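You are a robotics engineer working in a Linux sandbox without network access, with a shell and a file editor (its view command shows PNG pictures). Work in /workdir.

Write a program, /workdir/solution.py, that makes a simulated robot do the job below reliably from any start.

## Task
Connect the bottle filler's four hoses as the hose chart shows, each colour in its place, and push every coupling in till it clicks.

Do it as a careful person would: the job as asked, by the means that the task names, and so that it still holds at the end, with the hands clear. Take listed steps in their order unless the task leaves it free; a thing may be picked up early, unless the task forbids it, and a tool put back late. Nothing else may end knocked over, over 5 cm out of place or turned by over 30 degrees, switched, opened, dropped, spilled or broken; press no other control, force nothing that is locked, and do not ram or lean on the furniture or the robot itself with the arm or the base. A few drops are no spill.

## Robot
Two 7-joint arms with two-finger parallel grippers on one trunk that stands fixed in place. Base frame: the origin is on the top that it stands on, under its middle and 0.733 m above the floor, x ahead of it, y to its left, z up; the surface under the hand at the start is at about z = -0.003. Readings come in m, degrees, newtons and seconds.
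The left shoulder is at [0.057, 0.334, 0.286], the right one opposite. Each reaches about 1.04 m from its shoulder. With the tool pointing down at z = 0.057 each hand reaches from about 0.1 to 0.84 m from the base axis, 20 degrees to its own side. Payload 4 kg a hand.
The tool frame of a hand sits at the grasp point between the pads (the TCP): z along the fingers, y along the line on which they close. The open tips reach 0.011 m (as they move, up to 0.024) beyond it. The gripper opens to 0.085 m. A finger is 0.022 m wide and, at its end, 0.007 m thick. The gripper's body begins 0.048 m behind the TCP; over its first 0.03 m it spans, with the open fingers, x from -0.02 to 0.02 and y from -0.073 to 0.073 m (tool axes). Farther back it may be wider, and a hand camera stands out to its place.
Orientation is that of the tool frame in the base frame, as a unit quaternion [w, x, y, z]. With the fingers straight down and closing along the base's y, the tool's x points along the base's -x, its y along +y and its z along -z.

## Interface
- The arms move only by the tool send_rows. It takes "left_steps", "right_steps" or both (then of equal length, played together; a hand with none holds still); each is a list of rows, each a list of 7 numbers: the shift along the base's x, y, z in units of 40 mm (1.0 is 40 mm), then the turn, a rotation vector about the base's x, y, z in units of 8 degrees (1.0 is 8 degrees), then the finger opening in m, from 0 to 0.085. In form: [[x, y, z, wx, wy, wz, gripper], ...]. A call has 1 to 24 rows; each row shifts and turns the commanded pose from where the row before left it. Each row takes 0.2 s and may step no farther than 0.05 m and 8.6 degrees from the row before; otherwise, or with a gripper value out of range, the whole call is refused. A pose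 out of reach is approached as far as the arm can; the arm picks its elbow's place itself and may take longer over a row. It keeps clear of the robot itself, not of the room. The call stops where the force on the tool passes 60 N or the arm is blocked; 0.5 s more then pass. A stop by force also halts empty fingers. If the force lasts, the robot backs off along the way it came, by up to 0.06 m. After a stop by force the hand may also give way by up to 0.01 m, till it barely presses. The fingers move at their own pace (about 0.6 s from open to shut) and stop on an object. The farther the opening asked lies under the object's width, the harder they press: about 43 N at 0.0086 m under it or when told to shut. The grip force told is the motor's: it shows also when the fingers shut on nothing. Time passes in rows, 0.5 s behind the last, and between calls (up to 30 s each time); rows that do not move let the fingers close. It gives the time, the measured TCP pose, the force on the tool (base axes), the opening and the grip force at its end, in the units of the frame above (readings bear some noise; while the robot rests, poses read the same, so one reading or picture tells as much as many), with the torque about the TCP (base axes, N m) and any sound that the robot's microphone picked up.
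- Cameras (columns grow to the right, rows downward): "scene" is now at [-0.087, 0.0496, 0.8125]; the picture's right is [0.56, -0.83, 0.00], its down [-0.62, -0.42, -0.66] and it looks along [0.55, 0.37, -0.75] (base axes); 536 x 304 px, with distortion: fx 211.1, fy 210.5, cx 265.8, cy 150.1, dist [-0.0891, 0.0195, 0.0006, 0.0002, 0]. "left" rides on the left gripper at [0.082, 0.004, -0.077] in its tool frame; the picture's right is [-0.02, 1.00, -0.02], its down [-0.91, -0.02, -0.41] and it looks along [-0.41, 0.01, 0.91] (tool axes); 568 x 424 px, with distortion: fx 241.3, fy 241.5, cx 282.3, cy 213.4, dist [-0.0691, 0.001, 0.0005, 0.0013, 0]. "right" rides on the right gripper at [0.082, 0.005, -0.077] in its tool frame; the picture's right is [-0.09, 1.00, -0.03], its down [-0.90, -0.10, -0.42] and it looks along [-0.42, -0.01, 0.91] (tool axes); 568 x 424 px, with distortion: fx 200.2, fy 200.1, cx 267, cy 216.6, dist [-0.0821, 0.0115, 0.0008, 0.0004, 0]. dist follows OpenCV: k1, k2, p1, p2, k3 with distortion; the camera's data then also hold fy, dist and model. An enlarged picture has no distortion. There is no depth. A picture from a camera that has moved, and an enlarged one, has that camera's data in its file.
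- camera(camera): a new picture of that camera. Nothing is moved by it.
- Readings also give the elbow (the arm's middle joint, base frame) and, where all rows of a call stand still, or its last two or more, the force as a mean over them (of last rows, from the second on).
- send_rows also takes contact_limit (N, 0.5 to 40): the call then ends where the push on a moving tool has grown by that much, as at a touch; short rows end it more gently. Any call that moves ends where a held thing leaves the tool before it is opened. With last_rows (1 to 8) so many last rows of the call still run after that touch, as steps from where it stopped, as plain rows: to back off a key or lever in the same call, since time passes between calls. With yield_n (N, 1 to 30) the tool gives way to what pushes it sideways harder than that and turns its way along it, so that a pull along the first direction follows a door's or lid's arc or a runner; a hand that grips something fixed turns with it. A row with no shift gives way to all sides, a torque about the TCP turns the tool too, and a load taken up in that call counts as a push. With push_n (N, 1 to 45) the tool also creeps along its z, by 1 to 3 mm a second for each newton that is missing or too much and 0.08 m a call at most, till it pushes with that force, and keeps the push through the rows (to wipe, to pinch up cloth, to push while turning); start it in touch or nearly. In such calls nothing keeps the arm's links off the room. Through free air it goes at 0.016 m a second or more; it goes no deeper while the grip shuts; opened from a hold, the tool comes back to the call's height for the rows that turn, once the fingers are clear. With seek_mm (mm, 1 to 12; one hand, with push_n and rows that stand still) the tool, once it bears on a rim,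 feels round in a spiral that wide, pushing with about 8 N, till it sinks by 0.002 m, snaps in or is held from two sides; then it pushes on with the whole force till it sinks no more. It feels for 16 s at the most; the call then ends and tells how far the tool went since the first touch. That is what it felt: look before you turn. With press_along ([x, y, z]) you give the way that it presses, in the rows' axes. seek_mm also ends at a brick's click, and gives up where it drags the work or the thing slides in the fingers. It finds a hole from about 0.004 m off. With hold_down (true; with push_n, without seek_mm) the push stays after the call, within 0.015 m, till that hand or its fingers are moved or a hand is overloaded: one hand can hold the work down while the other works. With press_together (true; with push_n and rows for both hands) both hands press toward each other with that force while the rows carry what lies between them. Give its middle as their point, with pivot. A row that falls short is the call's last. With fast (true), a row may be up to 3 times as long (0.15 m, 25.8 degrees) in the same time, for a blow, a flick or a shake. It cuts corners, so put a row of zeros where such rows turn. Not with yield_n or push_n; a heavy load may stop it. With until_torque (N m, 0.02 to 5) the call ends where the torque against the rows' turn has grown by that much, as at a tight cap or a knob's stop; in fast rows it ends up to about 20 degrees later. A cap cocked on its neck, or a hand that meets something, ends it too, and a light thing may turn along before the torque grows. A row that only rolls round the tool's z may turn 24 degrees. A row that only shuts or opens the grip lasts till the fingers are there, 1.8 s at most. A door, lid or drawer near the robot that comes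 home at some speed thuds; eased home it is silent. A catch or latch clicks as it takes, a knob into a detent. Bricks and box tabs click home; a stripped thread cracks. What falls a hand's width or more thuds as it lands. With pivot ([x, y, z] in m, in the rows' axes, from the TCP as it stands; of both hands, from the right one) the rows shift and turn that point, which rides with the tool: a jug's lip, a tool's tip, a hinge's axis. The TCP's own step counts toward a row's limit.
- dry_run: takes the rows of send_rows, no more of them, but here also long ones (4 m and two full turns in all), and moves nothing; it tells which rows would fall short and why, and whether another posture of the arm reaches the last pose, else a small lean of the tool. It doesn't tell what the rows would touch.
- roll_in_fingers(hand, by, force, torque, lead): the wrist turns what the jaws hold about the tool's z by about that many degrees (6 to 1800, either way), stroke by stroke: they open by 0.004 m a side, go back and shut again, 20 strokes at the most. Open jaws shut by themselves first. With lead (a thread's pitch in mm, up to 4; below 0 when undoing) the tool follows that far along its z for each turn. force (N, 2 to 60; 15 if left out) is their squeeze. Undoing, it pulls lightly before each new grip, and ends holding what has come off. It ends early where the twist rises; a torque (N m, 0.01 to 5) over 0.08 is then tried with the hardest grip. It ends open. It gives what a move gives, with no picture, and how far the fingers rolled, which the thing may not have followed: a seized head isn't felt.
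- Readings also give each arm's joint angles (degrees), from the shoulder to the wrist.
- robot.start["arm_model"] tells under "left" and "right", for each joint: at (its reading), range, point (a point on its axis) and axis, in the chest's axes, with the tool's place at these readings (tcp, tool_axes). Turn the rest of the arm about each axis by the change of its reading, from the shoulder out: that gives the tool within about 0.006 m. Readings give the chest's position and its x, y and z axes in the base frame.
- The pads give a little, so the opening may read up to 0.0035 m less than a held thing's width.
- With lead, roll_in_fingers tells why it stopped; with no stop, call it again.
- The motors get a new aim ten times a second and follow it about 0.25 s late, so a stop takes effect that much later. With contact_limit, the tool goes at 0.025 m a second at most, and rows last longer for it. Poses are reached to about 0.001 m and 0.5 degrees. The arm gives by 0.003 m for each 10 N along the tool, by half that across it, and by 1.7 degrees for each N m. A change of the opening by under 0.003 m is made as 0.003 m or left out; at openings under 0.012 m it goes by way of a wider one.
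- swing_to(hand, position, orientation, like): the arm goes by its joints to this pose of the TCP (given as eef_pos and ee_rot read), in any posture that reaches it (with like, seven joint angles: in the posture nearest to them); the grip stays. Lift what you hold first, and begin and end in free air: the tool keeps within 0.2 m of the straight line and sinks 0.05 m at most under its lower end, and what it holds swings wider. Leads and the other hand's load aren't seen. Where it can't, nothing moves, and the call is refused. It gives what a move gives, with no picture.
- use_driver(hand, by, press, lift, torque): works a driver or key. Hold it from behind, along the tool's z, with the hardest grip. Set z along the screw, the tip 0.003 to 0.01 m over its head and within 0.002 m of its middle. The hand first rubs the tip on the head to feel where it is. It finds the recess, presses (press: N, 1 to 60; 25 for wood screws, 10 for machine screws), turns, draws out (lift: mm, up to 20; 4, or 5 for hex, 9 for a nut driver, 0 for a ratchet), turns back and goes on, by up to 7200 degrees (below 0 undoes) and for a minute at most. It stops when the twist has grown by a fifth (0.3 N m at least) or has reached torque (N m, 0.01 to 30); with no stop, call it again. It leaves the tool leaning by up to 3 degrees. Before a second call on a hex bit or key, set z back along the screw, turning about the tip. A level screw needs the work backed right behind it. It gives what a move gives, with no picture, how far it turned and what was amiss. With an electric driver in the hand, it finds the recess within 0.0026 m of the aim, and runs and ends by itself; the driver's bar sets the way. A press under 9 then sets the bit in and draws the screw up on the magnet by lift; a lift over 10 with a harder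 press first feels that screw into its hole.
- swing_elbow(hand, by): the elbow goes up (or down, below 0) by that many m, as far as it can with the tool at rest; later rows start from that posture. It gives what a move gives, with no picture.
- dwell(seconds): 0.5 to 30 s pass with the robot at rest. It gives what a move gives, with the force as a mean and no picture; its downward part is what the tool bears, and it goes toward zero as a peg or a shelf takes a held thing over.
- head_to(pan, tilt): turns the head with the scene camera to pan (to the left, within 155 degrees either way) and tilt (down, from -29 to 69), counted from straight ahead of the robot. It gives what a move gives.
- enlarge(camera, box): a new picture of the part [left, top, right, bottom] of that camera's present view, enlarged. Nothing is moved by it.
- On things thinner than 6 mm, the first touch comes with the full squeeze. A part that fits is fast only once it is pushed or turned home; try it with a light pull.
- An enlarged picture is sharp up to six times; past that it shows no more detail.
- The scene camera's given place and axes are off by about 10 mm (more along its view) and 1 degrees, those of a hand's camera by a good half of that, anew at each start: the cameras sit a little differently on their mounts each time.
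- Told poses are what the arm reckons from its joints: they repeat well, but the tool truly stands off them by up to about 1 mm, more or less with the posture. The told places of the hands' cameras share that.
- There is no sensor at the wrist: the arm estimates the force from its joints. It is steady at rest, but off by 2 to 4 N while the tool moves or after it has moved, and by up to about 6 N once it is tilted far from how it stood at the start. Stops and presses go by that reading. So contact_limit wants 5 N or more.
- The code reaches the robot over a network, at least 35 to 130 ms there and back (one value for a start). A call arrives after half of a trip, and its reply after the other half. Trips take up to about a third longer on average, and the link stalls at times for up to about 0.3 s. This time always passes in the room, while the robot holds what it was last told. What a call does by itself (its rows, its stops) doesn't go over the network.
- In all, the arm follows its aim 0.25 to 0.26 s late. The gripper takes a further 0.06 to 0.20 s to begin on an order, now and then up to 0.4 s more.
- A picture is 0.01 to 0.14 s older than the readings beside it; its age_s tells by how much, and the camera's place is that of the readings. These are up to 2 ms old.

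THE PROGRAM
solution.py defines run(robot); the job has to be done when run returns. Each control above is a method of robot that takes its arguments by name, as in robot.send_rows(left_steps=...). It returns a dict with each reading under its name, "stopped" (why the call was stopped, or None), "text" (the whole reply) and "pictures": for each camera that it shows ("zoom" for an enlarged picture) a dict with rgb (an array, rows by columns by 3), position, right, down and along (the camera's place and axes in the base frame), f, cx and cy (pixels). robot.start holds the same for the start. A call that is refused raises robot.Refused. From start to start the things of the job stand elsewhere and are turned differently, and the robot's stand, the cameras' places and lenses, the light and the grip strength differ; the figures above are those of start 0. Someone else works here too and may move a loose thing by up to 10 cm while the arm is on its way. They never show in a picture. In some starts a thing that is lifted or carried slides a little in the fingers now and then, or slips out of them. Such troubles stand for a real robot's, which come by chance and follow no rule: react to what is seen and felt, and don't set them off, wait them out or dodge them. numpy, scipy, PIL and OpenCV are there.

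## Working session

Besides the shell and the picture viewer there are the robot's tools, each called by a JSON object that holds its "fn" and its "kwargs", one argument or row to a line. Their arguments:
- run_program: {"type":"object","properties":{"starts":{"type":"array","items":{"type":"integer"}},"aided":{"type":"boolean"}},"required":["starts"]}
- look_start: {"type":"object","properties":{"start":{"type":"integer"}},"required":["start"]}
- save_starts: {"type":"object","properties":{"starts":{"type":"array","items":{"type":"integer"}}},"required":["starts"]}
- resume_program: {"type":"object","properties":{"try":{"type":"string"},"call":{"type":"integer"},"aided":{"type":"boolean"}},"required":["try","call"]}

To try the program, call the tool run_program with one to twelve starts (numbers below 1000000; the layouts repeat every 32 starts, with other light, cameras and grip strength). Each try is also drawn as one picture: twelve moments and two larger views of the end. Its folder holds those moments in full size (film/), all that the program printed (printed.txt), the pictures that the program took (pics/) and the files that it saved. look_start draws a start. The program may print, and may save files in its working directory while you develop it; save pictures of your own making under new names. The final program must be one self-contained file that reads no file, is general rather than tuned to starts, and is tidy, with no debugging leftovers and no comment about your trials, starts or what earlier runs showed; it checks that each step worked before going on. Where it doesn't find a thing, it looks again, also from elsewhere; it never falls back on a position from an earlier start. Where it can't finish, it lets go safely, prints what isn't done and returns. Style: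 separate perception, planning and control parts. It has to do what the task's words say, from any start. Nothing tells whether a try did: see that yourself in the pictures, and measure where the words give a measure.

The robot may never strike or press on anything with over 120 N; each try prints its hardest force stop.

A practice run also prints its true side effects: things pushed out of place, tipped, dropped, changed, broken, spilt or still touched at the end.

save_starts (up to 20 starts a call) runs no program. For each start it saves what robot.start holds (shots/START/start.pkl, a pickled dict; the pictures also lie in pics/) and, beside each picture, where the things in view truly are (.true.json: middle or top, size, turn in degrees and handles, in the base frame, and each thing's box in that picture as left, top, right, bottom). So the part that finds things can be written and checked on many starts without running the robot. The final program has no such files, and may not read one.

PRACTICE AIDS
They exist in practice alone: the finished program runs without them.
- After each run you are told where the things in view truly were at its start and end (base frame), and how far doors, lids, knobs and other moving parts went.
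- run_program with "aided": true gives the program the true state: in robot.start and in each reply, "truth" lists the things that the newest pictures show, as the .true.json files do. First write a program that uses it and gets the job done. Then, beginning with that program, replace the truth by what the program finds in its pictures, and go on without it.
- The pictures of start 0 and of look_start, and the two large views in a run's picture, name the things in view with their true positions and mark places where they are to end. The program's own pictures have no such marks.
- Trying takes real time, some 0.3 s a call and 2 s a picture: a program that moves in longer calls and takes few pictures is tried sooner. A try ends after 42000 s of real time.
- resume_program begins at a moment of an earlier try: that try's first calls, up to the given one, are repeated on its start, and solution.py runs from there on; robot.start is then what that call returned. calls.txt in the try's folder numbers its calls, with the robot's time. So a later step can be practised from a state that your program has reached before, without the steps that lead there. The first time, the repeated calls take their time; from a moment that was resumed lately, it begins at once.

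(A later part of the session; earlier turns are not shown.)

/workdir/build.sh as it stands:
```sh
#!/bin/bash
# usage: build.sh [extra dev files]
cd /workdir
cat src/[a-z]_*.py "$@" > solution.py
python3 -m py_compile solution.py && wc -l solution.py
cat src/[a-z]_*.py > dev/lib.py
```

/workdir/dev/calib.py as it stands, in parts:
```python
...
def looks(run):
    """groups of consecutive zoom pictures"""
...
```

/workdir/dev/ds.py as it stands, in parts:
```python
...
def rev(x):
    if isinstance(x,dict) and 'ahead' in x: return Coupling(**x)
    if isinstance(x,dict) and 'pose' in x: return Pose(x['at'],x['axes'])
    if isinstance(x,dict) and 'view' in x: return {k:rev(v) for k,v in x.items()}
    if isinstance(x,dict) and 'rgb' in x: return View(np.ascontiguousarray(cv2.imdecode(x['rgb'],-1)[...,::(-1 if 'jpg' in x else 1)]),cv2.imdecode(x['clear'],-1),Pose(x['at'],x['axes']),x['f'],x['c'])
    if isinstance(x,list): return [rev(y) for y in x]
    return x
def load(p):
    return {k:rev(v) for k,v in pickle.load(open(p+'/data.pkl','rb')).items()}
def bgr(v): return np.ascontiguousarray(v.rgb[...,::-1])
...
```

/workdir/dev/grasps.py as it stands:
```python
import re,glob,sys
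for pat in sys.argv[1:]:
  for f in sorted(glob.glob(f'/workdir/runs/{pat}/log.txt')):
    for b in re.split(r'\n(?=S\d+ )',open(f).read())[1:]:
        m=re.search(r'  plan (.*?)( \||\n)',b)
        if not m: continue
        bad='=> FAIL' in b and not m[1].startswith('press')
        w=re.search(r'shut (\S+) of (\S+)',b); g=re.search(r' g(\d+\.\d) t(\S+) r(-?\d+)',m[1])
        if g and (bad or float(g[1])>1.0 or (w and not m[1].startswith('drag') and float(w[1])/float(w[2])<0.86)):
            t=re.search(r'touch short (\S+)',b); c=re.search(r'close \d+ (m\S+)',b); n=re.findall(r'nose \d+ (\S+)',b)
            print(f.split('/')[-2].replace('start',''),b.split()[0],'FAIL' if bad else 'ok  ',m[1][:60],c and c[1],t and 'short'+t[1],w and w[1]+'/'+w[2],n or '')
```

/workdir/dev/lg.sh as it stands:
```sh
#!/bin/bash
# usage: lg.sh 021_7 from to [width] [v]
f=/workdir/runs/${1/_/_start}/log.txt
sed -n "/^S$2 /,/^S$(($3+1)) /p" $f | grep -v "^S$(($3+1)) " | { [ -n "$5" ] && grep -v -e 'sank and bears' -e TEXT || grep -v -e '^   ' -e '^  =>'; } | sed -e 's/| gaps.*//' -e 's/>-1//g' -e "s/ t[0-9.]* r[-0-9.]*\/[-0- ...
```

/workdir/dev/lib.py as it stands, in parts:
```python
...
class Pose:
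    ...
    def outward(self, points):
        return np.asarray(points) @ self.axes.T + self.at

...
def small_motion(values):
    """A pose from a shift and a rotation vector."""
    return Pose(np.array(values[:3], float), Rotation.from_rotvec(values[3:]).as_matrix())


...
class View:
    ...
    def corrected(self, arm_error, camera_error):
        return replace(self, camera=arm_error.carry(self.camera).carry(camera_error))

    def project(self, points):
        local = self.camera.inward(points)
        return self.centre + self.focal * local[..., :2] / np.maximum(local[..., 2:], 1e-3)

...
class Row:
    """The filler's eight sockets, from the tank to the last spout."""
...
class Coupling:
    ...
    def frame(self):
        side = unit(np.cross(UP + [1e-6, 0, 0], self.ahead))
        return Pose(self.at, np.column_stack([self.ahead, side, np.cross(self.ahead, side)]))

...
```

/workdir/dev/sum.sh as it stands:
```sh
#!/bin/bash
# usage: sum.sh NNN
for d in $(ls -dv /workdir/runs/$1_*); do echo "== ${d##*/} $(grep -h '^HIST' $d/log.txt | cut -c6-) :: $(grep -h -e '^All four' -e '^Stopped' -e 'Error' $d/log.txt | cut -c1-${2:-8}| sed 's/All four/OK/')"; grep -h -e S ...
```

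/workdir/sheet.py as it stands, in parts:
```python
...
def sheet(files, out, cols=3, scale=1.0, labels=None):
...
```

{"fn": "run_program", "kwargs": {
  "starts": [264,265,266,267,268,269,270,271],
  "aided": true
}}

```text
start 264: the program ran to its end; ended at 1160 s after 770 calls; force stops 0; side effects: none; picture: runs/026_start264/film.png
truly, at the start (base frame, m): red hose middle [0.395, -0.06, 0.001]; red hose coupling middle [0.239, -0.001, 0.0], turned -74.0 degrees; red hose coupling middle [0.534, -0.173, 0.0], turned 45.0 degrees; blue hose middle [0.642, -0.082, 0.0]; blue hose coupling middle [0.465, -0.059, 0.0], turned 78.0 degrees; blue hose coupling middle [0.818, -0.101, 0.0], turned -88.0 degrees; yellow hose middle [0.515, -0.057, -0.003]; yellow hose coupling middle [0.337, -0.026, 0.001], turned 84.0 degrees; yellow hose coupling middle [0.694, -0.069, 0.0], turned -89.0 degrees; green hose middle [0.558, -0.003, -0.003]; green hose coupling middle [0.386, 0.029, 0.0], turned 57.0 degrees; green hose coupling middle [0.737, 0.008, 0.0], turned -81.0 degrees; hose chart middle [0.544, 0.379, 0.243], turned 0.0 degrees; small empty bottle middle [0.69, 0.245, 0.046], turned -130.0 degrees; small empty bottle middle [0.761, 0.206, 0.046], turned 151.0 degrees
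truly, at the end (base frame, m): red hose middle [0.353, -0.003, 0.04]; red hose coupling middle [0.3, 0.094, 0.045], turned 179.0 degrees; red hose coupling middle [0.405, 0.094, 0.045], turned 180.0 degrees; blue hose middle [0.509, -0.002, 0.037]; blue hose coupling middle [0.465, 0.094, 0.045], turned 139.0 degrees; blue hose coupling middle [0.542, 0.095, 0.045], turned 4.0 degrees; yellow hose middle [0.702, 0.012, 0.032]; yellow hose coupling middle [0.595, 0.095, 0.045], turned 4.0 degrees; yellow hose coupling middle [0.8, 0.095, 0.045], turned -4.0 degrees; green hose middle [0.699, -0.001, 0.036]; green hose coupling middle [0.648, 0.095, 0.044], turned 7.0 degrees; green hose coupling middle [0.73, 0.095, 0.045], turned -177.0 degrees; hose chart middle [0.544, 0.379, 0.243], turned 0.0 degrees

start 265: the program ran to its end; ended at 854 s after 572 calls; force stops 0; side effects: none; picture: runs/026_start265/film.png
truly, at the start (base frame, m): red hose middle [0.383, -0.122, 0.001]; red hose coupling middle [0.213, -0.158, 0.001], turned 87.0 degrees; red hose coupling middle [0.557, -0.091, 0.002], turned -62.0 degrees; blue hose middle [0.479, -0.119, -0.001]; blue hose coupling middle [0.3, -0.111, 0.001], turned -93.0 degrees; blue hose coupling middle [0.657, -0.127, 0.001], turned 89.0 degrees; yellow hose middle [0.593, -0.028, -0.001]; yellow hose coupling middle [0.417, -0.018, 0.001], turned -86.0 degrees; yellow hose coupling middle [0.753, -0.092, 0.001], turned 46.0 degrees; green hose middle [0.464, 0.028, -0.001]; green hose coupling middle [0.286, 0.01, 0.001], turned -85.0 degrees; green hose coupling middle [0.642, 0.037, 0.001], turned 93.0 degrees; hose chart middle [0.524, 0.355, 0.249], turned -7.0 degrees
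truly, at the end (base frame, m): red hose middle [0.325, 0.011, 0.035]; red hose coupling middle [0.269, 0.108, 0.042], turned -2.0 degrees; red hose coupling middle [0.376, 0.102, 0.043], turned -1.0 degrees; blue hose middle [0.473, 0.001, 0.033]; blue hose coupling middle [0.432, 0.099, 0.042], turned 0.0 degrees; blue hose coupling middle [0.516, 0.093, 0.043], turned -2.0 degrees; yellow hose middle [0.664, 0.002, 0.035]; yellow hose coupling middle [0.564, 0.09, 0.042], turned 173.0 degrees; yellow hose coupling middle [0.766, 0.08, 0.042], turned 178.0 degrees; green hose middle [0.659, -0.008, 0.03]; green hose coupling middle [0.612, 0.088, 0.042], turned 175.0 degrees; green hose coupling middle [0.701, 0.083, 0.042], turned -179.0 degrees; hose chart middle [0.524, 0.355, 0.249], turned -7.0 degrees

start 266: the program ran to its end; ended at 880 s after 606 calls; force stops 0; side effects: none; picture: runs/026_start266/film.png
truly, at the start (base frame, m): red hose middle [0.451, -0.128, -0.004]; red hose coupling middle [0.275, -0.099, -0.001], turned -111.0 degrees; red hose coupling middle [0.628, -0.156, -0.001], turned 93.0 degrees; blue hose middle [0.538, -0.009, -0.002]; blue hose coupling middle [0.382, -0.011, 0.0], turned -50.0 degrees; blue hose coupling middle [0.685, -0.075, -0.001], turned 34.0 degrees; yellow hose middle [0.55, -0.155, -0.002]; yellow hose coupling middle [0.387, -0.083, -0.002], turned 62.0 degrees; yellow hose coupling middle [0.717, -0.217, -0.002], turned -105.0 degrees; green hose middle [0.639, -0.006, -0.003]; green hose coupling middle [0.461, 0.002, -0.001], turned -79.0 degrees; green hose coupling middle [0.816, -0.032, -0.001], turned 80.0 degrees; hose chart middle [0.645, 0.371, 0.243], turned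 -6.0 degrees
truly, at the end (base frame, m): red hose middle [0.424, 0.016, 0.03]; red hose coupling middle [0.374, 0.116, 0.04], turned -4.0 degrees; red hose coupling middle [0.48, 0.106, 0.04], turned -7.0 degrees; blue hose middle [0.589, 0.008, 0.026]; blue hose coupling middle [0.536, 0.1, 0.04], turned 173.0 degrees; blue hose coupling middle [0.618, 0.091, 0.04], turned -179.0 degrees; yellow hose middle [0.765, -0.006, 0.032]; yellow hose coupling middle [0.667, 0.086, 0.04], turned -5.0 degrees; yellow hose coupling middle [0.869, 0.067, 0.04], turned -146.0 degrees; green hose middle [0.759, -0.017, 0.029]; green hose coupling middle [0.716, 0.081, 0.04], turned 173.0 degrees; green hose coupling middle [0.804, 0.073, 0.04], turned 177.0 degrees

start 267: the program ran to its end; ended at 892 s after 607 calls; force stops 0; side effects: none; picture: runs/026_start267/film.png
truly, at the start (base frame, m): red hose middle [0.548, -0.08, 0.0]; red hose coupling middle [0.376, -0.128, 0.003], turned -77.0 degrees; red hose coupling middle [0.727, -0.059, 0.003], turned 94.0 degrees; blue hose middle [0.429, 0.031, 0.0]; blue hose coupling middle [0.262, -0.038, 0.002], turned -67.0 degrees; blue hose coupling middle [0.593, 0.105, 0.002], turned 114.0 degrees; yellow hose middle [0.653, 0.016, -0.001]; yellow hose coupling middle [0.473, -0.002, 0.003], turned -95.0 degrees; yellow hose coupling middle [0.829, 0.051, 0.003], turned 149.0 degrees; green hose middle [0.507, -0.033, 0.0]; green hose coupling middle [0.344, -0.096, 0.003], turned -56.0 degrees; green hose coupling middle [0.684, -0.018, 0.003], turned 82.0 degrees; hose chart middle [0.517, 0.377, 0.25], turned 4.0 degrees
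truly, at the end (base frame, m): red hose middle [0.355, 0.001, 0.035]; red hose coupling middle [0.286, 0.089, 0.047], turned 46.0 degrees; red hose coupling middle [0.391, 0.102, 0.047], turned 5.0 degrees; blue hose middle [0.505, 0.018, 0.035]; blue hose coupling middle [0.45, 0.108, 0.047], turned -174.0 degrees; blue hose coupling middle [0.528, 0.117, 0.046], turned -166.0 degrees; yellow hose middle [0.694, 0.052, 0.038]; yellow hose coupling middle [0.58, 0.123, 0.047], turned -171.0 degrees; yellow hose coupling middle [0.783, 0.146, 0.047], turned -173.0 degrees; green hose middle [0.691, 0.038, 0.043]; green hose coupling middle [0.632, 0.129, 0.047], turned -172.0 degrees; green hose coupling middle [0.714, 0.138, 0.047], turned -173.0 degrees; hose chart middle [0.517, 0.377, 0.25], turned 4.0 degrees

start 268: the program ran to its end; ended at 1033 s after 672 calls; force stops 0; side effects: none; picture: runs/026_start268/film.png
truly, at the start (base frame, m): red hose middle [0.404, -0.144, -0.005]; red hose coupling middle [0.225, -0.163, -0.001], turned 99.0 degrees; red hose coupling middle [0.584, -0.134, -0.001], turned -88.0 degrees; blue hose middle [0.597, -0.108, -0.005]; blue hose coupling middle [0.427, -0.046, -0.001], turned -112.0 degrees; blue hose coupling middle [0.771, -0.151, -0.001], turned 79.0 degrees; yellow hose middle [0.692, -0.003, -0.005]; yellow hose coupling middle [0.519, 0.044, -0.001], turned -108.0 degrees; yellow hose coupling middle [0.866, -0.037, -0.001], turned 73.0 degrees; green hose middle [0.521, 0.003, -0.005]; green hose coupling middle [0.344, 0.036, -0.001], turned -101.0 degrees; green hose coupling middle [0.698, -0.037, -0.001], turned 78.0 degrees; hose chart middle [0.542, 0.364, 0.239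], turned -2.0 degrees; small empty bottle middle [0.689, 0.19, 0.045], turned -142.0 degrees
truly, at the end (base frame, m): red hose middle [0.347, -0.012, 0.034]; red hose coupling middle [0.293, 0.087, 0.044], turned -3.0 degrees; red hose coupling middle [0.398, 0.083, 0.044], turned -4.0 degrees; blue hose middle [0.487, -0.02, 0.04]; blue hose coupling middle [0.459, 0.08, 0.044], turned -4.0 degrees; blue hose coupling middle [0.535, 0.077, 0.044], turned -2.0 degrees; yellow hose middle [0.691, -0.015, 0.035]; yellow hose coupling middle [0.589, 0.073, 0.044], turned 179.0 degrees; yellow hose coupling middle [0.794, 0.063, 0.044], turned 177.0 degrees; green hose middle [0.684, -0.028, 0.037]; green hose coupling middle [0.642, 0.072, 0.044], turned 178.0 degrees; green hose coupling middle [0.722, 0.067, 0.044], turned 178.0 degrees; hose chart middle [0.542, 0.364, 0.239], turned -2.0 degrees

start 269: the program ran to its end; ended at 940 s after 670 calls; force stops 0; side effects: none; picture: runs/026_start269/film.png
truly, at the start (base frame, m): red hose middle [0.533, -0.146, 0.001]; red hose coupling middle [0.355, -0.122, 0.004], turned 80.0 degrees; red hose coupling middle [0.711, -0.146, 0.004], turned -78.0 degrees; blue hose middle [0.389, -0.028, 0.001]; blue hose coupling middle [0.209, -0.024, 0.004], turned 82.0 degrees; blue hose coupling middle [0.568, -0.029, 0.004], turned -91.0 degrees; yellow hose middle [0.641, 0.025, 0.001]; yellow hose coupling middle [0.47, 0.08, 0.004], turned -108.0 degrees; yellow hose coupling middle [0.812, -0.03, 0.004], turned 73.0 degrees; green hose middle [0.428, 0.049, 0.001]; green hose coupling middle [0.255, 0.085, 0.004], turned 93.0 degrees; green hose coupling middle [0.596, -0.014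, 0.004], turned 67.0 degrees; hose chart middle [0.524, 0.398, 0.259], turned -1.0 degrees
truly, at the end (base frame, m): red hose middle [0.327, 0.023, 0.038]; red hose coupling middle [0.272, 0.121, 0.048], turned 0.0 degrees; red hose coupling middle [0.378, 0.118, 0.048], turned -4.0 degrees; blue hose middle [0.481, 0.019, 0.037]; blue hose coupling middle [0.437, 0.117, 0.048], turned 9.0 degrees; blue hose coupling middle [0.516, 0.114, 0.048], turned -3.0 degrees; yellow hose middle [0.671, 0.028, 0.037]; yellow hose coupling middle [0.568, 0.113, 0.047], turned 172.0 degrees; yellow hose coupling middle [0.772, 0.109, 0.048], turned 179.0 degrees; green hose middle [0.666, 0.015, 0.04]; green hose coupling middle [0.619, 0.113, 0.048], turned 0.0 degrees; green hose coupling middle [0.703, 0.11, 0.048], turned -180.0 degrees; hose chart middle [0.524, 0.398, 0.259], turned -1.0 degrees

start 270: the program ran to its end; ended at 913 s after 629 calls; force stops 0; side effects: none; picture: runs/026_start270/film.png
truly, at the start (base frame, m): red hose middle [0.411, -0.042, 0.001]; red hose coupling middle [0.234, -0.056, 0.004], turned 123.0 degrees; red hose coupling middle [0.589, -0.029, 0.004], turned -120.0 degrees; blue hose middle [0.502, -0.087, 0.001]; blue hose coupling middle [0.323, -0.087, 0.004], turned 98.0 degrees; blue hose coupling middle [0.68, -0.091, 0.004], turned 111.0 degrees; yellow hose middle [0.603, 0.071, 0.001]; yellow hose coupling middle [0.44, 0.008, 0.004], turned -48.0 degrees; yellow hose coupling middle [0.776, 0.112, 0.004], turned 102.0 degrees; green hose middle [0.455, 0.045, 0.004]; green hose coupling middle [0.277, 0.051, 0.003], turned -87.0 degrees; green hose coupling middle [0.631, 0.016,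 0.004], turned 71.0 degrees; hose chart middle [0.521, 0.424, 0.241], turned 3.0 degrees; small empty bottle middle [0.717, 0.246, 0.053], turned -177.0 degrees
truly, at the end (base frame, m): red hose middle [0.353, 0.043, 0.034]; red hose coupling middle [0.289, 0.134, 0.044], turned 178.0 degrees; red hose coupling middle [0.396, 0.139, 0.045], turned -175.0 degrees; blue hose middle [0.501, 0.048, 0.033]; blue hose coupling middle [0.452, 0.141, 0.045], turned 35.0 degrees; blue hose coupling middle [0.536, 0.143, 0.045], turned 1.0 degrees; yellow hose middle [0.691, 0.069, 0.036]; yellow hose coupling middle [0.584, 0.146, 0.045], turned -180.0 degrees; yellow hose coupling middle [0.786, 0.156, 0.045], turned -178.0 degrees; green hose middle [0.679, 0.055, 0.041]; green hose coupling middle [0.632, 0.148, 0.045], turned -178.0 degrees; green hose coupling middle [0.722, 0.153, 0.045], turned -177.0 degrees; hose chart middle [0.521, 0.424, 0.241], turned 3.0 degrees

start 271: the program ran to its end; ended at 974 s after 628 calls; force stops 0; side effects: none; picture: runs/026_start271/film.png
truly, at the start (base frame, m): red hose middle [0.424, -0.153, 0.005]; red hose coupling middle [0.245, -0.142, 0.008], turned 89.0 degrees; red hose coupling middle [0.6, -0.191, 0.008], turned -112.0 degrees; blue hose middle [0.518, -0.096, 0.005]; blue hose coupling middle [0.342, -0.075, 0.008], turned 81.0 degrees; blue hose coupling middle [0.691, -0.137, 0.008], turned -102.0 degrees; yellow hose middle [0.49, 0.04, 0.006]; yellow hose coupling middle [0.319, 0.095, 0.008], turned -105.0 degrees; yellow hose coupling middle [0.664, -0.008, 0.01], turned 58.0 degrees; green hose middle [0.504, -0.01, 0.006]; green hose coupling middle [0.326, -0.023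, 0.008], turned -99.0 degrees; green hose coupling middle [0.677, 0.037, 0.009], turned 56.0 degrees; hose chart middle [0.528, 0.357, 0.254], turned -4.0 degrees
truly, at the end (base frame, m): red hose middle [0.329, 0.003, 0.043]; red hose coupling middle [0.273, 0.101, 0.053], turned -1.0 degrees; red hose coupling middle [0.377, 0.098, 0.053], turned -1.0 degrees; blue hose middle [0.479, -0.002, 0.044]; blue hose coupling middle [0.438, 0.097, 0.053], turned 0.0 degrees; blue hose coupling middle [0.515, 0.095, 0.053], turned -2.0 degrees; yellow hose middle [0.663, 0.007, 0.047]; yellow hose coupling middle [0.568, 0.094, 0.053], turned -179.0 degrees; yellow hose coupling middle [0.773, 0.088, 0.053], turned 174.0 degrees; green hose middle [0.666, -0.007, 0.049]; green hose coupling middle [0.621, 0.092, 0.053], turned -2.0 degrees; green hose coupling middle [0.702, 0.09, 0.053], turned -169.0 degrees; hose chart middle [0.528, 0.357, 0.254], turned -4.0 degrees
```

```bash
cd /workdir && dev/sum.sh 026 && grep -h -e '^right' -e '^left' runs/026*/log.txt | sed 's/.*yaw/yaw/'
```

```text
== 026_start264 shg shb DROP8 plr0! plr0 ply7 dry plr1 ply4 plg6 plg5! DROP8 plg5! drg shg drb shg plg5 plb2 plb3 :: OK
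== 026_start265 ply7 plg6 plg5 shr plb2 plb3 plr0 DROP7 ply4! DROP2 plr1! plr1 ply4 pry4 :: OK
== 026_start266 plg6 shy ply7 pry7 plb2 plr0 DROP7 ply4! shb DROP5 ply4! ply4 plr1 plg5 plb3 :: OK
== 026_start267 shb shg DROP2 plr0! shr plr0 plr1 plg6 plg5 ply7 ply4 plb2 DROP5 plb3! plb3 :: OK
== 026_start268 shy drg ply7 ply4 DROP6 plb2! plr0 plg6 drb DROP6 plr1! shb drr plg5 plr1 plb2 plb3 :: OK
== 026_start269 drg plg6 shb plg5 ply7 pry7 ply4 pry4 plb2 plb3 DROP9 plr0! plr0 DROP4 plr1! shr plr1 :: OK
   STOP  5 : the held thing left the tool [296 -14  83] [-1.2 -1.3  2.8]
== 026_start270 shy shg plg6 plg5 ply7 drr ply4 DROP7 plr0! plr0 DROP4 plr1! plb2 plb3 plr1 :: OK
   STOP  3 : the force on the tool changed by as much as was asked [-48 -80  35] [ 0.  -1.7 -0.8]
== 026_start271 shg ply7 ply4 plb2 DROP4 plb3! drb plb3 DROP4 plr0! plr0 plr1 plg6 plg5! drg plg5 :: OK
   STOP  6 : the force on the tool changed by as much as was asked [ 185 -170   32] [-1.   0.1  3. ]
yaw 0.2 0.09  elbow 0.32>0.34
yaw -3.2 0.1  elbow 0.33>0.34
yaw -5.7 0.08  elbow 0.34>0.33
yaw 6.5 0.09  elbow 0.33>0.34
yaw -2.7 0.06  elbow 0.35>0.33
yaw -1.4 0.06  elbow 0.34>0.35
yaw 2.6 0.1  elbow 0.34>0.35
yaw -1.6 0.08  elbow 0.32>0.34
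```

```bash
cd /workdir && dev/lg.sh 026_269 4 7 170 v | sed 's/ M \[.*tilt/ tilt/' | grep -v -e '^   close' -e '^   gap' ; python3 dev/grasps.py '026_start264' '026_start271' | grep 'FAIL plug green'
```

```text
S4 t338 r(9,-25)h171 r(44,-27)h13 b(6,-21)h-168 b(41,-16)h-2p-6 y(54,-15)h-14 y(20,-5)h159 
  plan plug yellow(54,-15)>7 c1.4 g0.2 | plug red(9,-25)>0 c1.8 g0.0 | plug blue(7,-21)>2 c2.1 g0.0 T1.1 
   shut 15.6 of 16.3 [-0. -0.  0.]
   nose 6 -0.8 w 15.6 true-guess [ 0.2 -0.5 -0.7]
   pre 0 tcp [ -4.1 -42.3  19. ] F [-1.  1.  0.] true [  0.4 -27.7  -1.4] w 15.6 tilt 25.0 yaw -0.1
   seek 16 tcp [ -2.6 -28.4  22.4] F [-1. -8.  2.] true [  1.1 -15.7   0.6] w 14.8 tilt 20.7 yaw -1.0
   push 20 tcp [ -3.2 -26.6  22.8] F [ -5. -10.   2.] true [  0.  -14.7   0.6] w 14.8 tilt 20.3 yaw -0.9
   push 24 tcp [ -3.4 -26.1  22.7] F [ -5. -13.   3.] true [  0.  -14.7   0.6] w 14.8 tilt 20.2 yaw -0.5
   push 28 tcp [ -3.3 -26.1  22.5] F [ -6. -12.   2.] true [  0.  -13.7   0.6] w 14.8 tilt 20.2 yaw -0.6
   push 32 tcp [ -3.4 -25.8  22.5] F [ -5. -16.   4.] true [  0.  -13.7   0.6] w 14.8 tilt 19.8 yaw -0.5
   ease 0 tcp [ -3.5 -26.1  22.1] F [ 3. -3.  0.] true [  0.  -13.7   0.6] w 14.8 tilt 20.5 yaw -0.6
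  => ok [5, 6, 7] [5, 6]
S5 t400 r(9,-25)h171 r(44,-27)h12 b(6,-21)h-169 b(41,-16)h-2 y(25,-14)h171 
  plan press yellow(50,-2,5)>7 c0.7 g0.0 | plug yellow(25,-14)>4 c2.0 g1.2 | plug blue(7,-21)>2 c3.3 g0.0 T3.7 
   shut 14.8 of 16.3 [-0. -1.  2.]
   heard snap 419.8
   push 24 tcp [  0.2 -31.1   8.4] F [-12. -24.   6.] true [ 0.9 -9.7 -0.4] w 14.8 tilt 47.6 yaw -0.7
   ease 0 tcp [ -0.3 -31.3   8.1] F [-1. -4.  2.] true [ 0.9 -9.7 -0.4] w 14.8 tilt 48.0 yaw -0.2
  => ok [5, 6, 7] [5, 6, 7]
S6 t443 r(9,-25)h171 r(44,-27)h12 b(6,-21)h-168 b(41,-16)h-1 y(25,-15)h171 
  plan plug yellow(25,-15)>4 c1.9 g1.3 | plug blue(7,-21)>2 c3.3 g0.0 | plug red(9,-25)>0 c4.3 g0.0 T3.6 
   shut 15.2 of 16.3 [-1.  0.  1.]
   nose 8 -1.8 w 15.2 true-guess [ 1.  -0.2 -2.4]
   pre 0 tcp [  0.8 -40.5  23.3] F [ 1. -1. -0.] true [  1.  -28.7  -1.3] w 15.2 tilt 17.4 yaw -0.1
   seek 16 tcp [  0.8 -23.3  26.4] F [-1. -9. -0.] true [ -0.3 -15.7   0.7] w 14.8 tilt 8.4 yaw -0.3
   STOP stopped in row 5 (right hand): the held thing left the tool [296 -14  83] [-1.2 -1.3  2.8]
   push 20 tcp [  1.3 -13.9  31.2] F [-1. -1.  3.] true [  0.7 -15.7  -1.3] w 0.0 tilt 8.0 yaw -0.0
   ease 0 tcp [  1.4 -13.9  31.1] F [-1. -1.  3.] true [  0.7 -15.7  -1.3] w 0.0 tilt 8.0 yaw 0.1
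  => ok [4, 5, 6, 7] [5, 6, 7]
S7 t503 r(9,-25)h171 r(44,-27)h13 b(6,-21)h-166 b(41,-16)h-2 
  plan press yellow(30,-2,5)>4 c-2.4 g0.0 | plug blue(7,-21)>2 c0.3 g0.0 | plug red(9,-25)>0 c1.4 g0.0 T0.6 
   shut 15.6 of 16.3 [1. 0. 1.]
   push 24 tcp [  0.7 -32.2   8.7] F [ -7. -24.   7.] true [  0.6 -13.7  -1.3] w 14.8 tilt 46.8 yaw -0.4
   heard snap 524.7
   push 29 tcp [  0.7 -29.4   9.3] F [ -8. -28.   8.] true [  0.6 -10.7  -1.3] w 14.8 tilt 46.7 yaw -0.1
   ease 0 tcp [  0.4 -29.4   9.1] F [-0. -4.  2.] true [  0.6 -10.7  -1.3] w 14.8 tilt 47.1 yaw 0.1
  => ok [4, 5, 6, 7] [4, 5, 6, 7]
026_264 S9 FAIL plug green(20,-18,1)>5 c0.6 g0.2 t25 r0/0 m1.00 short3.2 None 
026_264 S10 FAIL plug green(20,-18,1)>5 c2.8 g0.4 t25 r7/0 m1.00 None 16.0/16.5 
026_271 S11 FAIL plug green(17,-17,1)>5 c2.2 g1.9 t32 r0/0 T3.0 g/y m0.95 short5.5 None 
```

```bash
cd /workdir && ./build.sh && sed -n 1,84p src/a_geometry.py && sed -n 51,90p src/c_2chart.py && python3 - <<'E'
import ast,re,collections
s=open('solution.py').read(); t=ast.parse(s)
names=set()
for n in ast.walk(t):
    if isinstance(n,(ast.FunctionDef,ast.ClassDef)): names.add(n.name)
    if isinstance(n,ast.Name) and isinstance(n.ctx,ast.Store): names.add(n.id)
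    if isinstance(n,ast.Attribute) and isinstance(n.ctx,ast.Store): names.add(n.attr)
    if isinstance(n,ast.alias): names.add(n.asname or n.name)
c=collections.Counter(re.findall(r'\w+',s))
print('unused',[n for n in names if c[n]<2])
for f in ast.walk(t):
    if isinstance(f,ast.FunctionDef):
        st={n.id for n in ast.walk(f) if isinstance(n,ast.Name) and isinstance(n.ctx,ast.Store)}|{a.arg for a in f.args.args}
        ld={n.id for n in ast.walk(f) if isinstance(n,ast.Name) and isinstance(n.ctx,ast.Load)}
        if st-ld-{'_','self'}: print(f.name,st-ld-{'_','self'})
print([(i+1,len(l)) for i,l in enumerate(s.split('\n')) if len(l)>120])
E
```

```text
1926 solution.py
"""Connects the bottle filler's four hoses as the hose chart shows.

The file has five parts: geometry, perception (pictures to places), planning (places to
poses), control (poses to robot calls) and the job itself, which ties them together.
"""
import itertools
from collections import Counter
from dataclasses import dataclass, replace
from functools import lru_cache, partial

import cv2
import numpy as np
from scipy import ndimage
from scipy.cluster.hierarchy import fclusterdata
from scipy.optimize import least_squares
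from scipy.sparse.csgraph import dijkstra, minimum_spanning_tree
from scipy.spatial import cKDTree
from scipy.spatial.transform import Rotation

# ======================================================================================
# Geometry
# ======================================================================================

UP = np.array([0.0, 0.0, 1.0])


def unit(vector):
    vector = np.asarray(vector, float)
    return vector / np.maximum(np.linalg.norm(vector, axis=-1, keepdims=True), 1e-12)


def length(vector):
    return np.linalg.norm(vector, axis=-1)


def wrap(degrees):
    return (degrees + 180.0) % 360.0 - 180.0


def turn(axis, degrees):
    return Rotation.from_rotvec(unit(axis) * np.radians(degrees)).as_matrix()


def turn_between(first, second):
    """The rotation vector, in degrees, that takes one set of axes to another."""
    return Rotation.from_matrix(second @ first.T).as_rotvec(degrees=True)


def heading_of(way):
    return float(np.degrees(np.arctan2(way[1], way[0])))


def pitch_of(way):
    return float(np.degrees(np.arcsin(np.clip(way[2], -1, 1))))


def direction(heading, pitch=0.0):
    heading, pitch = np.radians([heading, pitch])
    return np.array([np.cos(heading) * np.cos(pitch), np.sin(heading) * np.cos(pitch), np.sin(pitch)])


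def tool_axes(ahead, tilt, roll=0.0):
    """Axes of a tool whose fingers straddle the direction `ahead`, with its camera behind.

    At no tilt the fingers point down across that direction; tilt swings them forward
    along it, and roll turns the whole hand about it.
    """
    above = turn(ahead, roll) @ unit(UP - ahead * ahead[2])
    sin, cos = np.sin(np.radians(tilt)), np.cos(np.radians(tilt))
    x, z = -ahead * cos - above * sin, ahead * sin - above * cos
    return np.column_stack([x, np.cross(z, x), z])


def lattice(low, high, count=2):
    """Points spread evenly through a box; with a count of two, its corners."""
    return np.array(list(itertools.product(*np.linspace(low, high, count).T)))


def evenly(line, step):
    """Points at equal steps along a line of points."""
    way = np.concatenate([[0], np.cumsum(length(np.diff(line, axis=0)))])
    return np.column_stack([np.interp(np.arange(0, way[-1] + 1e-9, step), way, column) for column in line.T])



def chart_patch(row):
    """Points of the space behind the filler in which its chart stands."""
    return row.frame.outward(lattice([-0.03, 0.27, 0.11], [0.52, 0.28, 0.36], 4))


def read_chart(view, row):
    """The colour that the chart gives to each socket, in the row's order; None if unclear.

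    A line drawn along the chart just under the housings cuts each hose twice, in the
    order of their sockets. Many lines are tried, and those that do so vote.
    """
    patch = chart_patch(row)
    paper = 0.7 * patch + 0.3 * patch.mean(0)
    masks = Palette([view], paper, paper).masks(view)
    labels = sum((number + 1) * mask.astype(np.uint8) for number, mask in enumerate(masks.values()))
    across = np.arange(-0.27, 0.27, 0.001)[:, None]
    votes = Counter()
    for height, slope in itertools.product(np.arange(-0.12, 0.12, 0.002), np.arange(-0.12, 0.13, 0.02)):
        pixels = view.project(patch.mean(0) + across * (row.along + slope * UP) + height * UP)
        line = ndimage.map_coordinates(labels, pixels.T[::-1], order=0, mode="nearest")
        runs = [(label, len(list(run))) for label, run in itertools.groupby(line)]
        bare = [not label and count >= 9 for label, count in runs]
        cuts = tuple(COLOURS[label - 1] for (label, count), before, behind in zip(runs[1:], bare, bare[2:])
                     if before and behind and 3 <= count <= 18)
        if sorted(cuts) == sorted(COLOURS * 2):
            votes[cuts] += 1
    for reading, count in votes.most_common(1):
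        if count >= max(5, 0.7 * sum(votes.values())):
            return reading
    return None


unused ['__post_init__']
grips {'into'}
[(1070, 121), (1416, 123), (1900, 122)]
```

```bash
cd /workdir/dev && cat > charts.py <<'E'
from calib import *
seen={}
for r in sorted(glob.glob('/workdir/runs/02[01236]*')): seen[int(r.split('start')[1])%32]=r
ims=[];L=[]
def rect(v,P):
    p=v.project(P).astype(np.float32); return cv2.remap(bgr(v),p[...,0],p[...,1],cv2.INTER_LINEAR)
for k,r in sorted(seen.items()):
    D=pickle.load(open(r+'/data.pkl','rb')); row=Row(D['sockets']); V=looks(r.split('/')[-1]); I=small_motion(np.zeros(6)); e=rev(D['camera_error'])
    u,z=np.meshgrid(np.linspace(0.03,0.46,380),np.linspace(0.335,0.15,150))
    a=rect(V[9].corrected(I,e),row.frame.outward(np.stack([u,0*u+0.275,z],-1)))
    u,z=np.meshgrid(np.linspace(-0.04,0.54,380),np.linspace(0.105,0.035,48))
    b=rect(V[1].corrected(I,e),row.frame.outward(np.stack([u,0*u,z],-1)))
    ims.append(np.vstack([a,cv2.convertScaleAbs(b,alpha=1.5)])); L.append(str(k))
sheet(ims[:16],'/workdir/tmp/a.png',4,1,L[:16]); sheet(ims[16:],'/workdir/tmp/b.png',4,1,L[16:]); print(len(ims))
E
python3 charts.py
```

```text
32
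```

View /workdir/tmp/a.png

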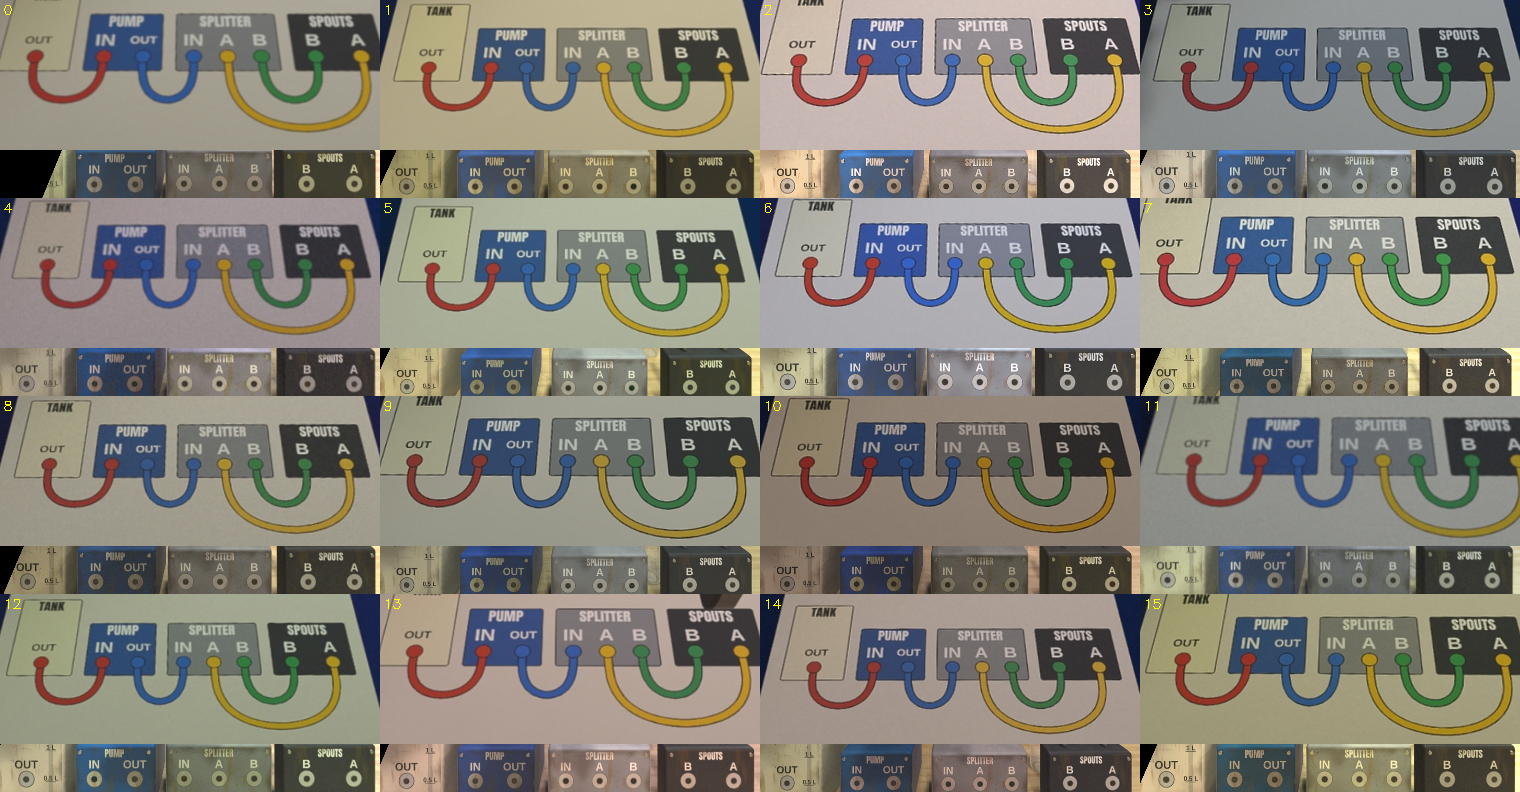

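View /workdir/tmp/b.png

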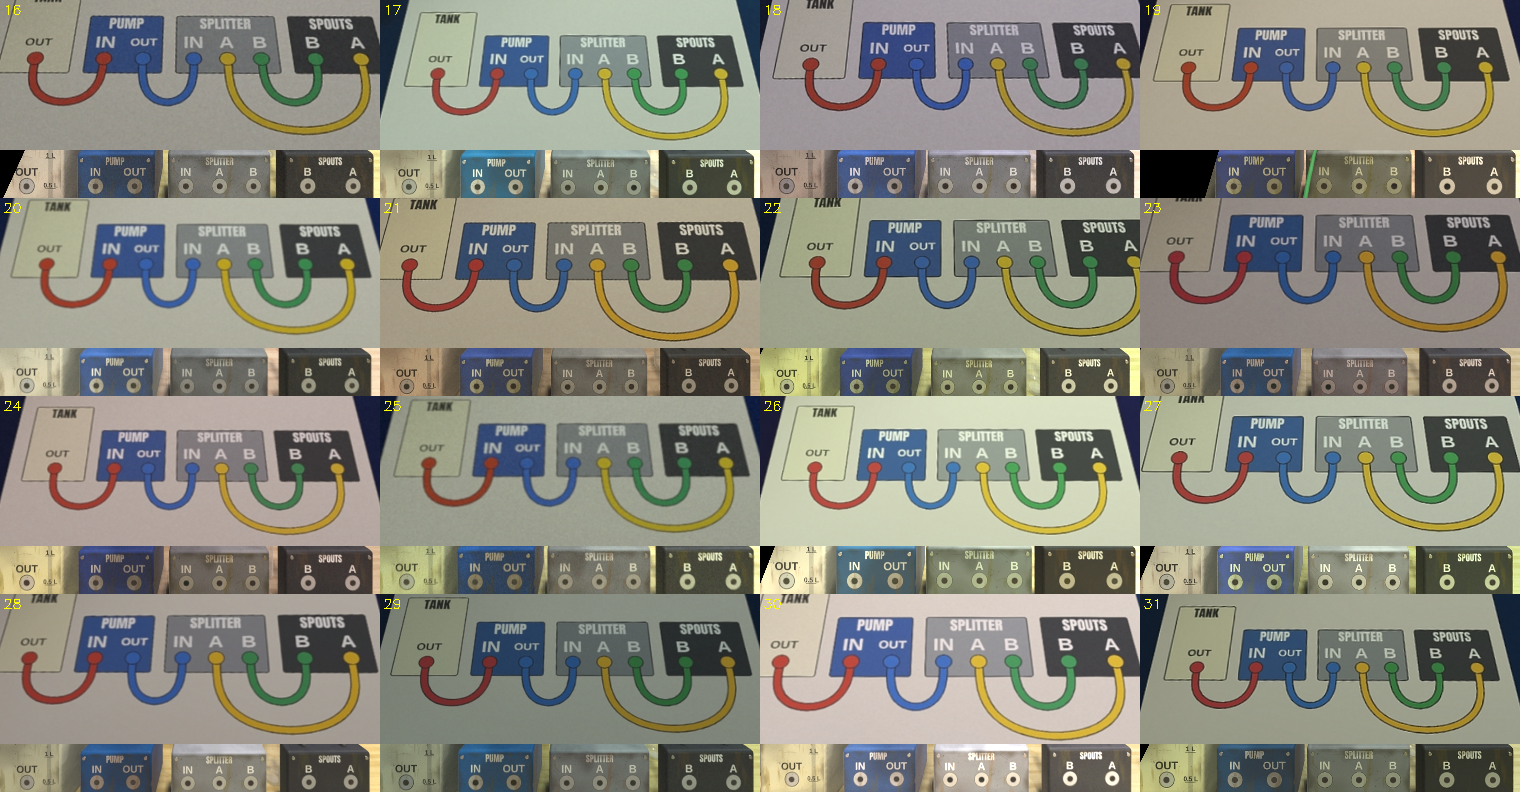

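```bash
cd /workdir && ls && ls src && wc -l solution.py && awk 'length>120{print FILENAME": "FNR": "length}' src/*.py && grep -n "into" src/e_3moves.py
```

```text
__pycache__
build.sh
dev
old
pics
runs
sheet.py
shots
solution.py
src
start0
tmp
a_geometry.py
b_view.py
c_1sockets.py
c_2chart.py
c_3hoses.py
d_kinematics.py
e_1space.py
e_2outlook.py
e_3moves.py
f_choice.py
g_control.py
h_1setup.py
h_2job.py
1926 solution.py
src/e_2outlook.py: 145: 121
src/f_choice.py: 80: 123
src/h_2job.py: 227: 122
84:        _, into, up = row.frame.inward(coupling.at)
```

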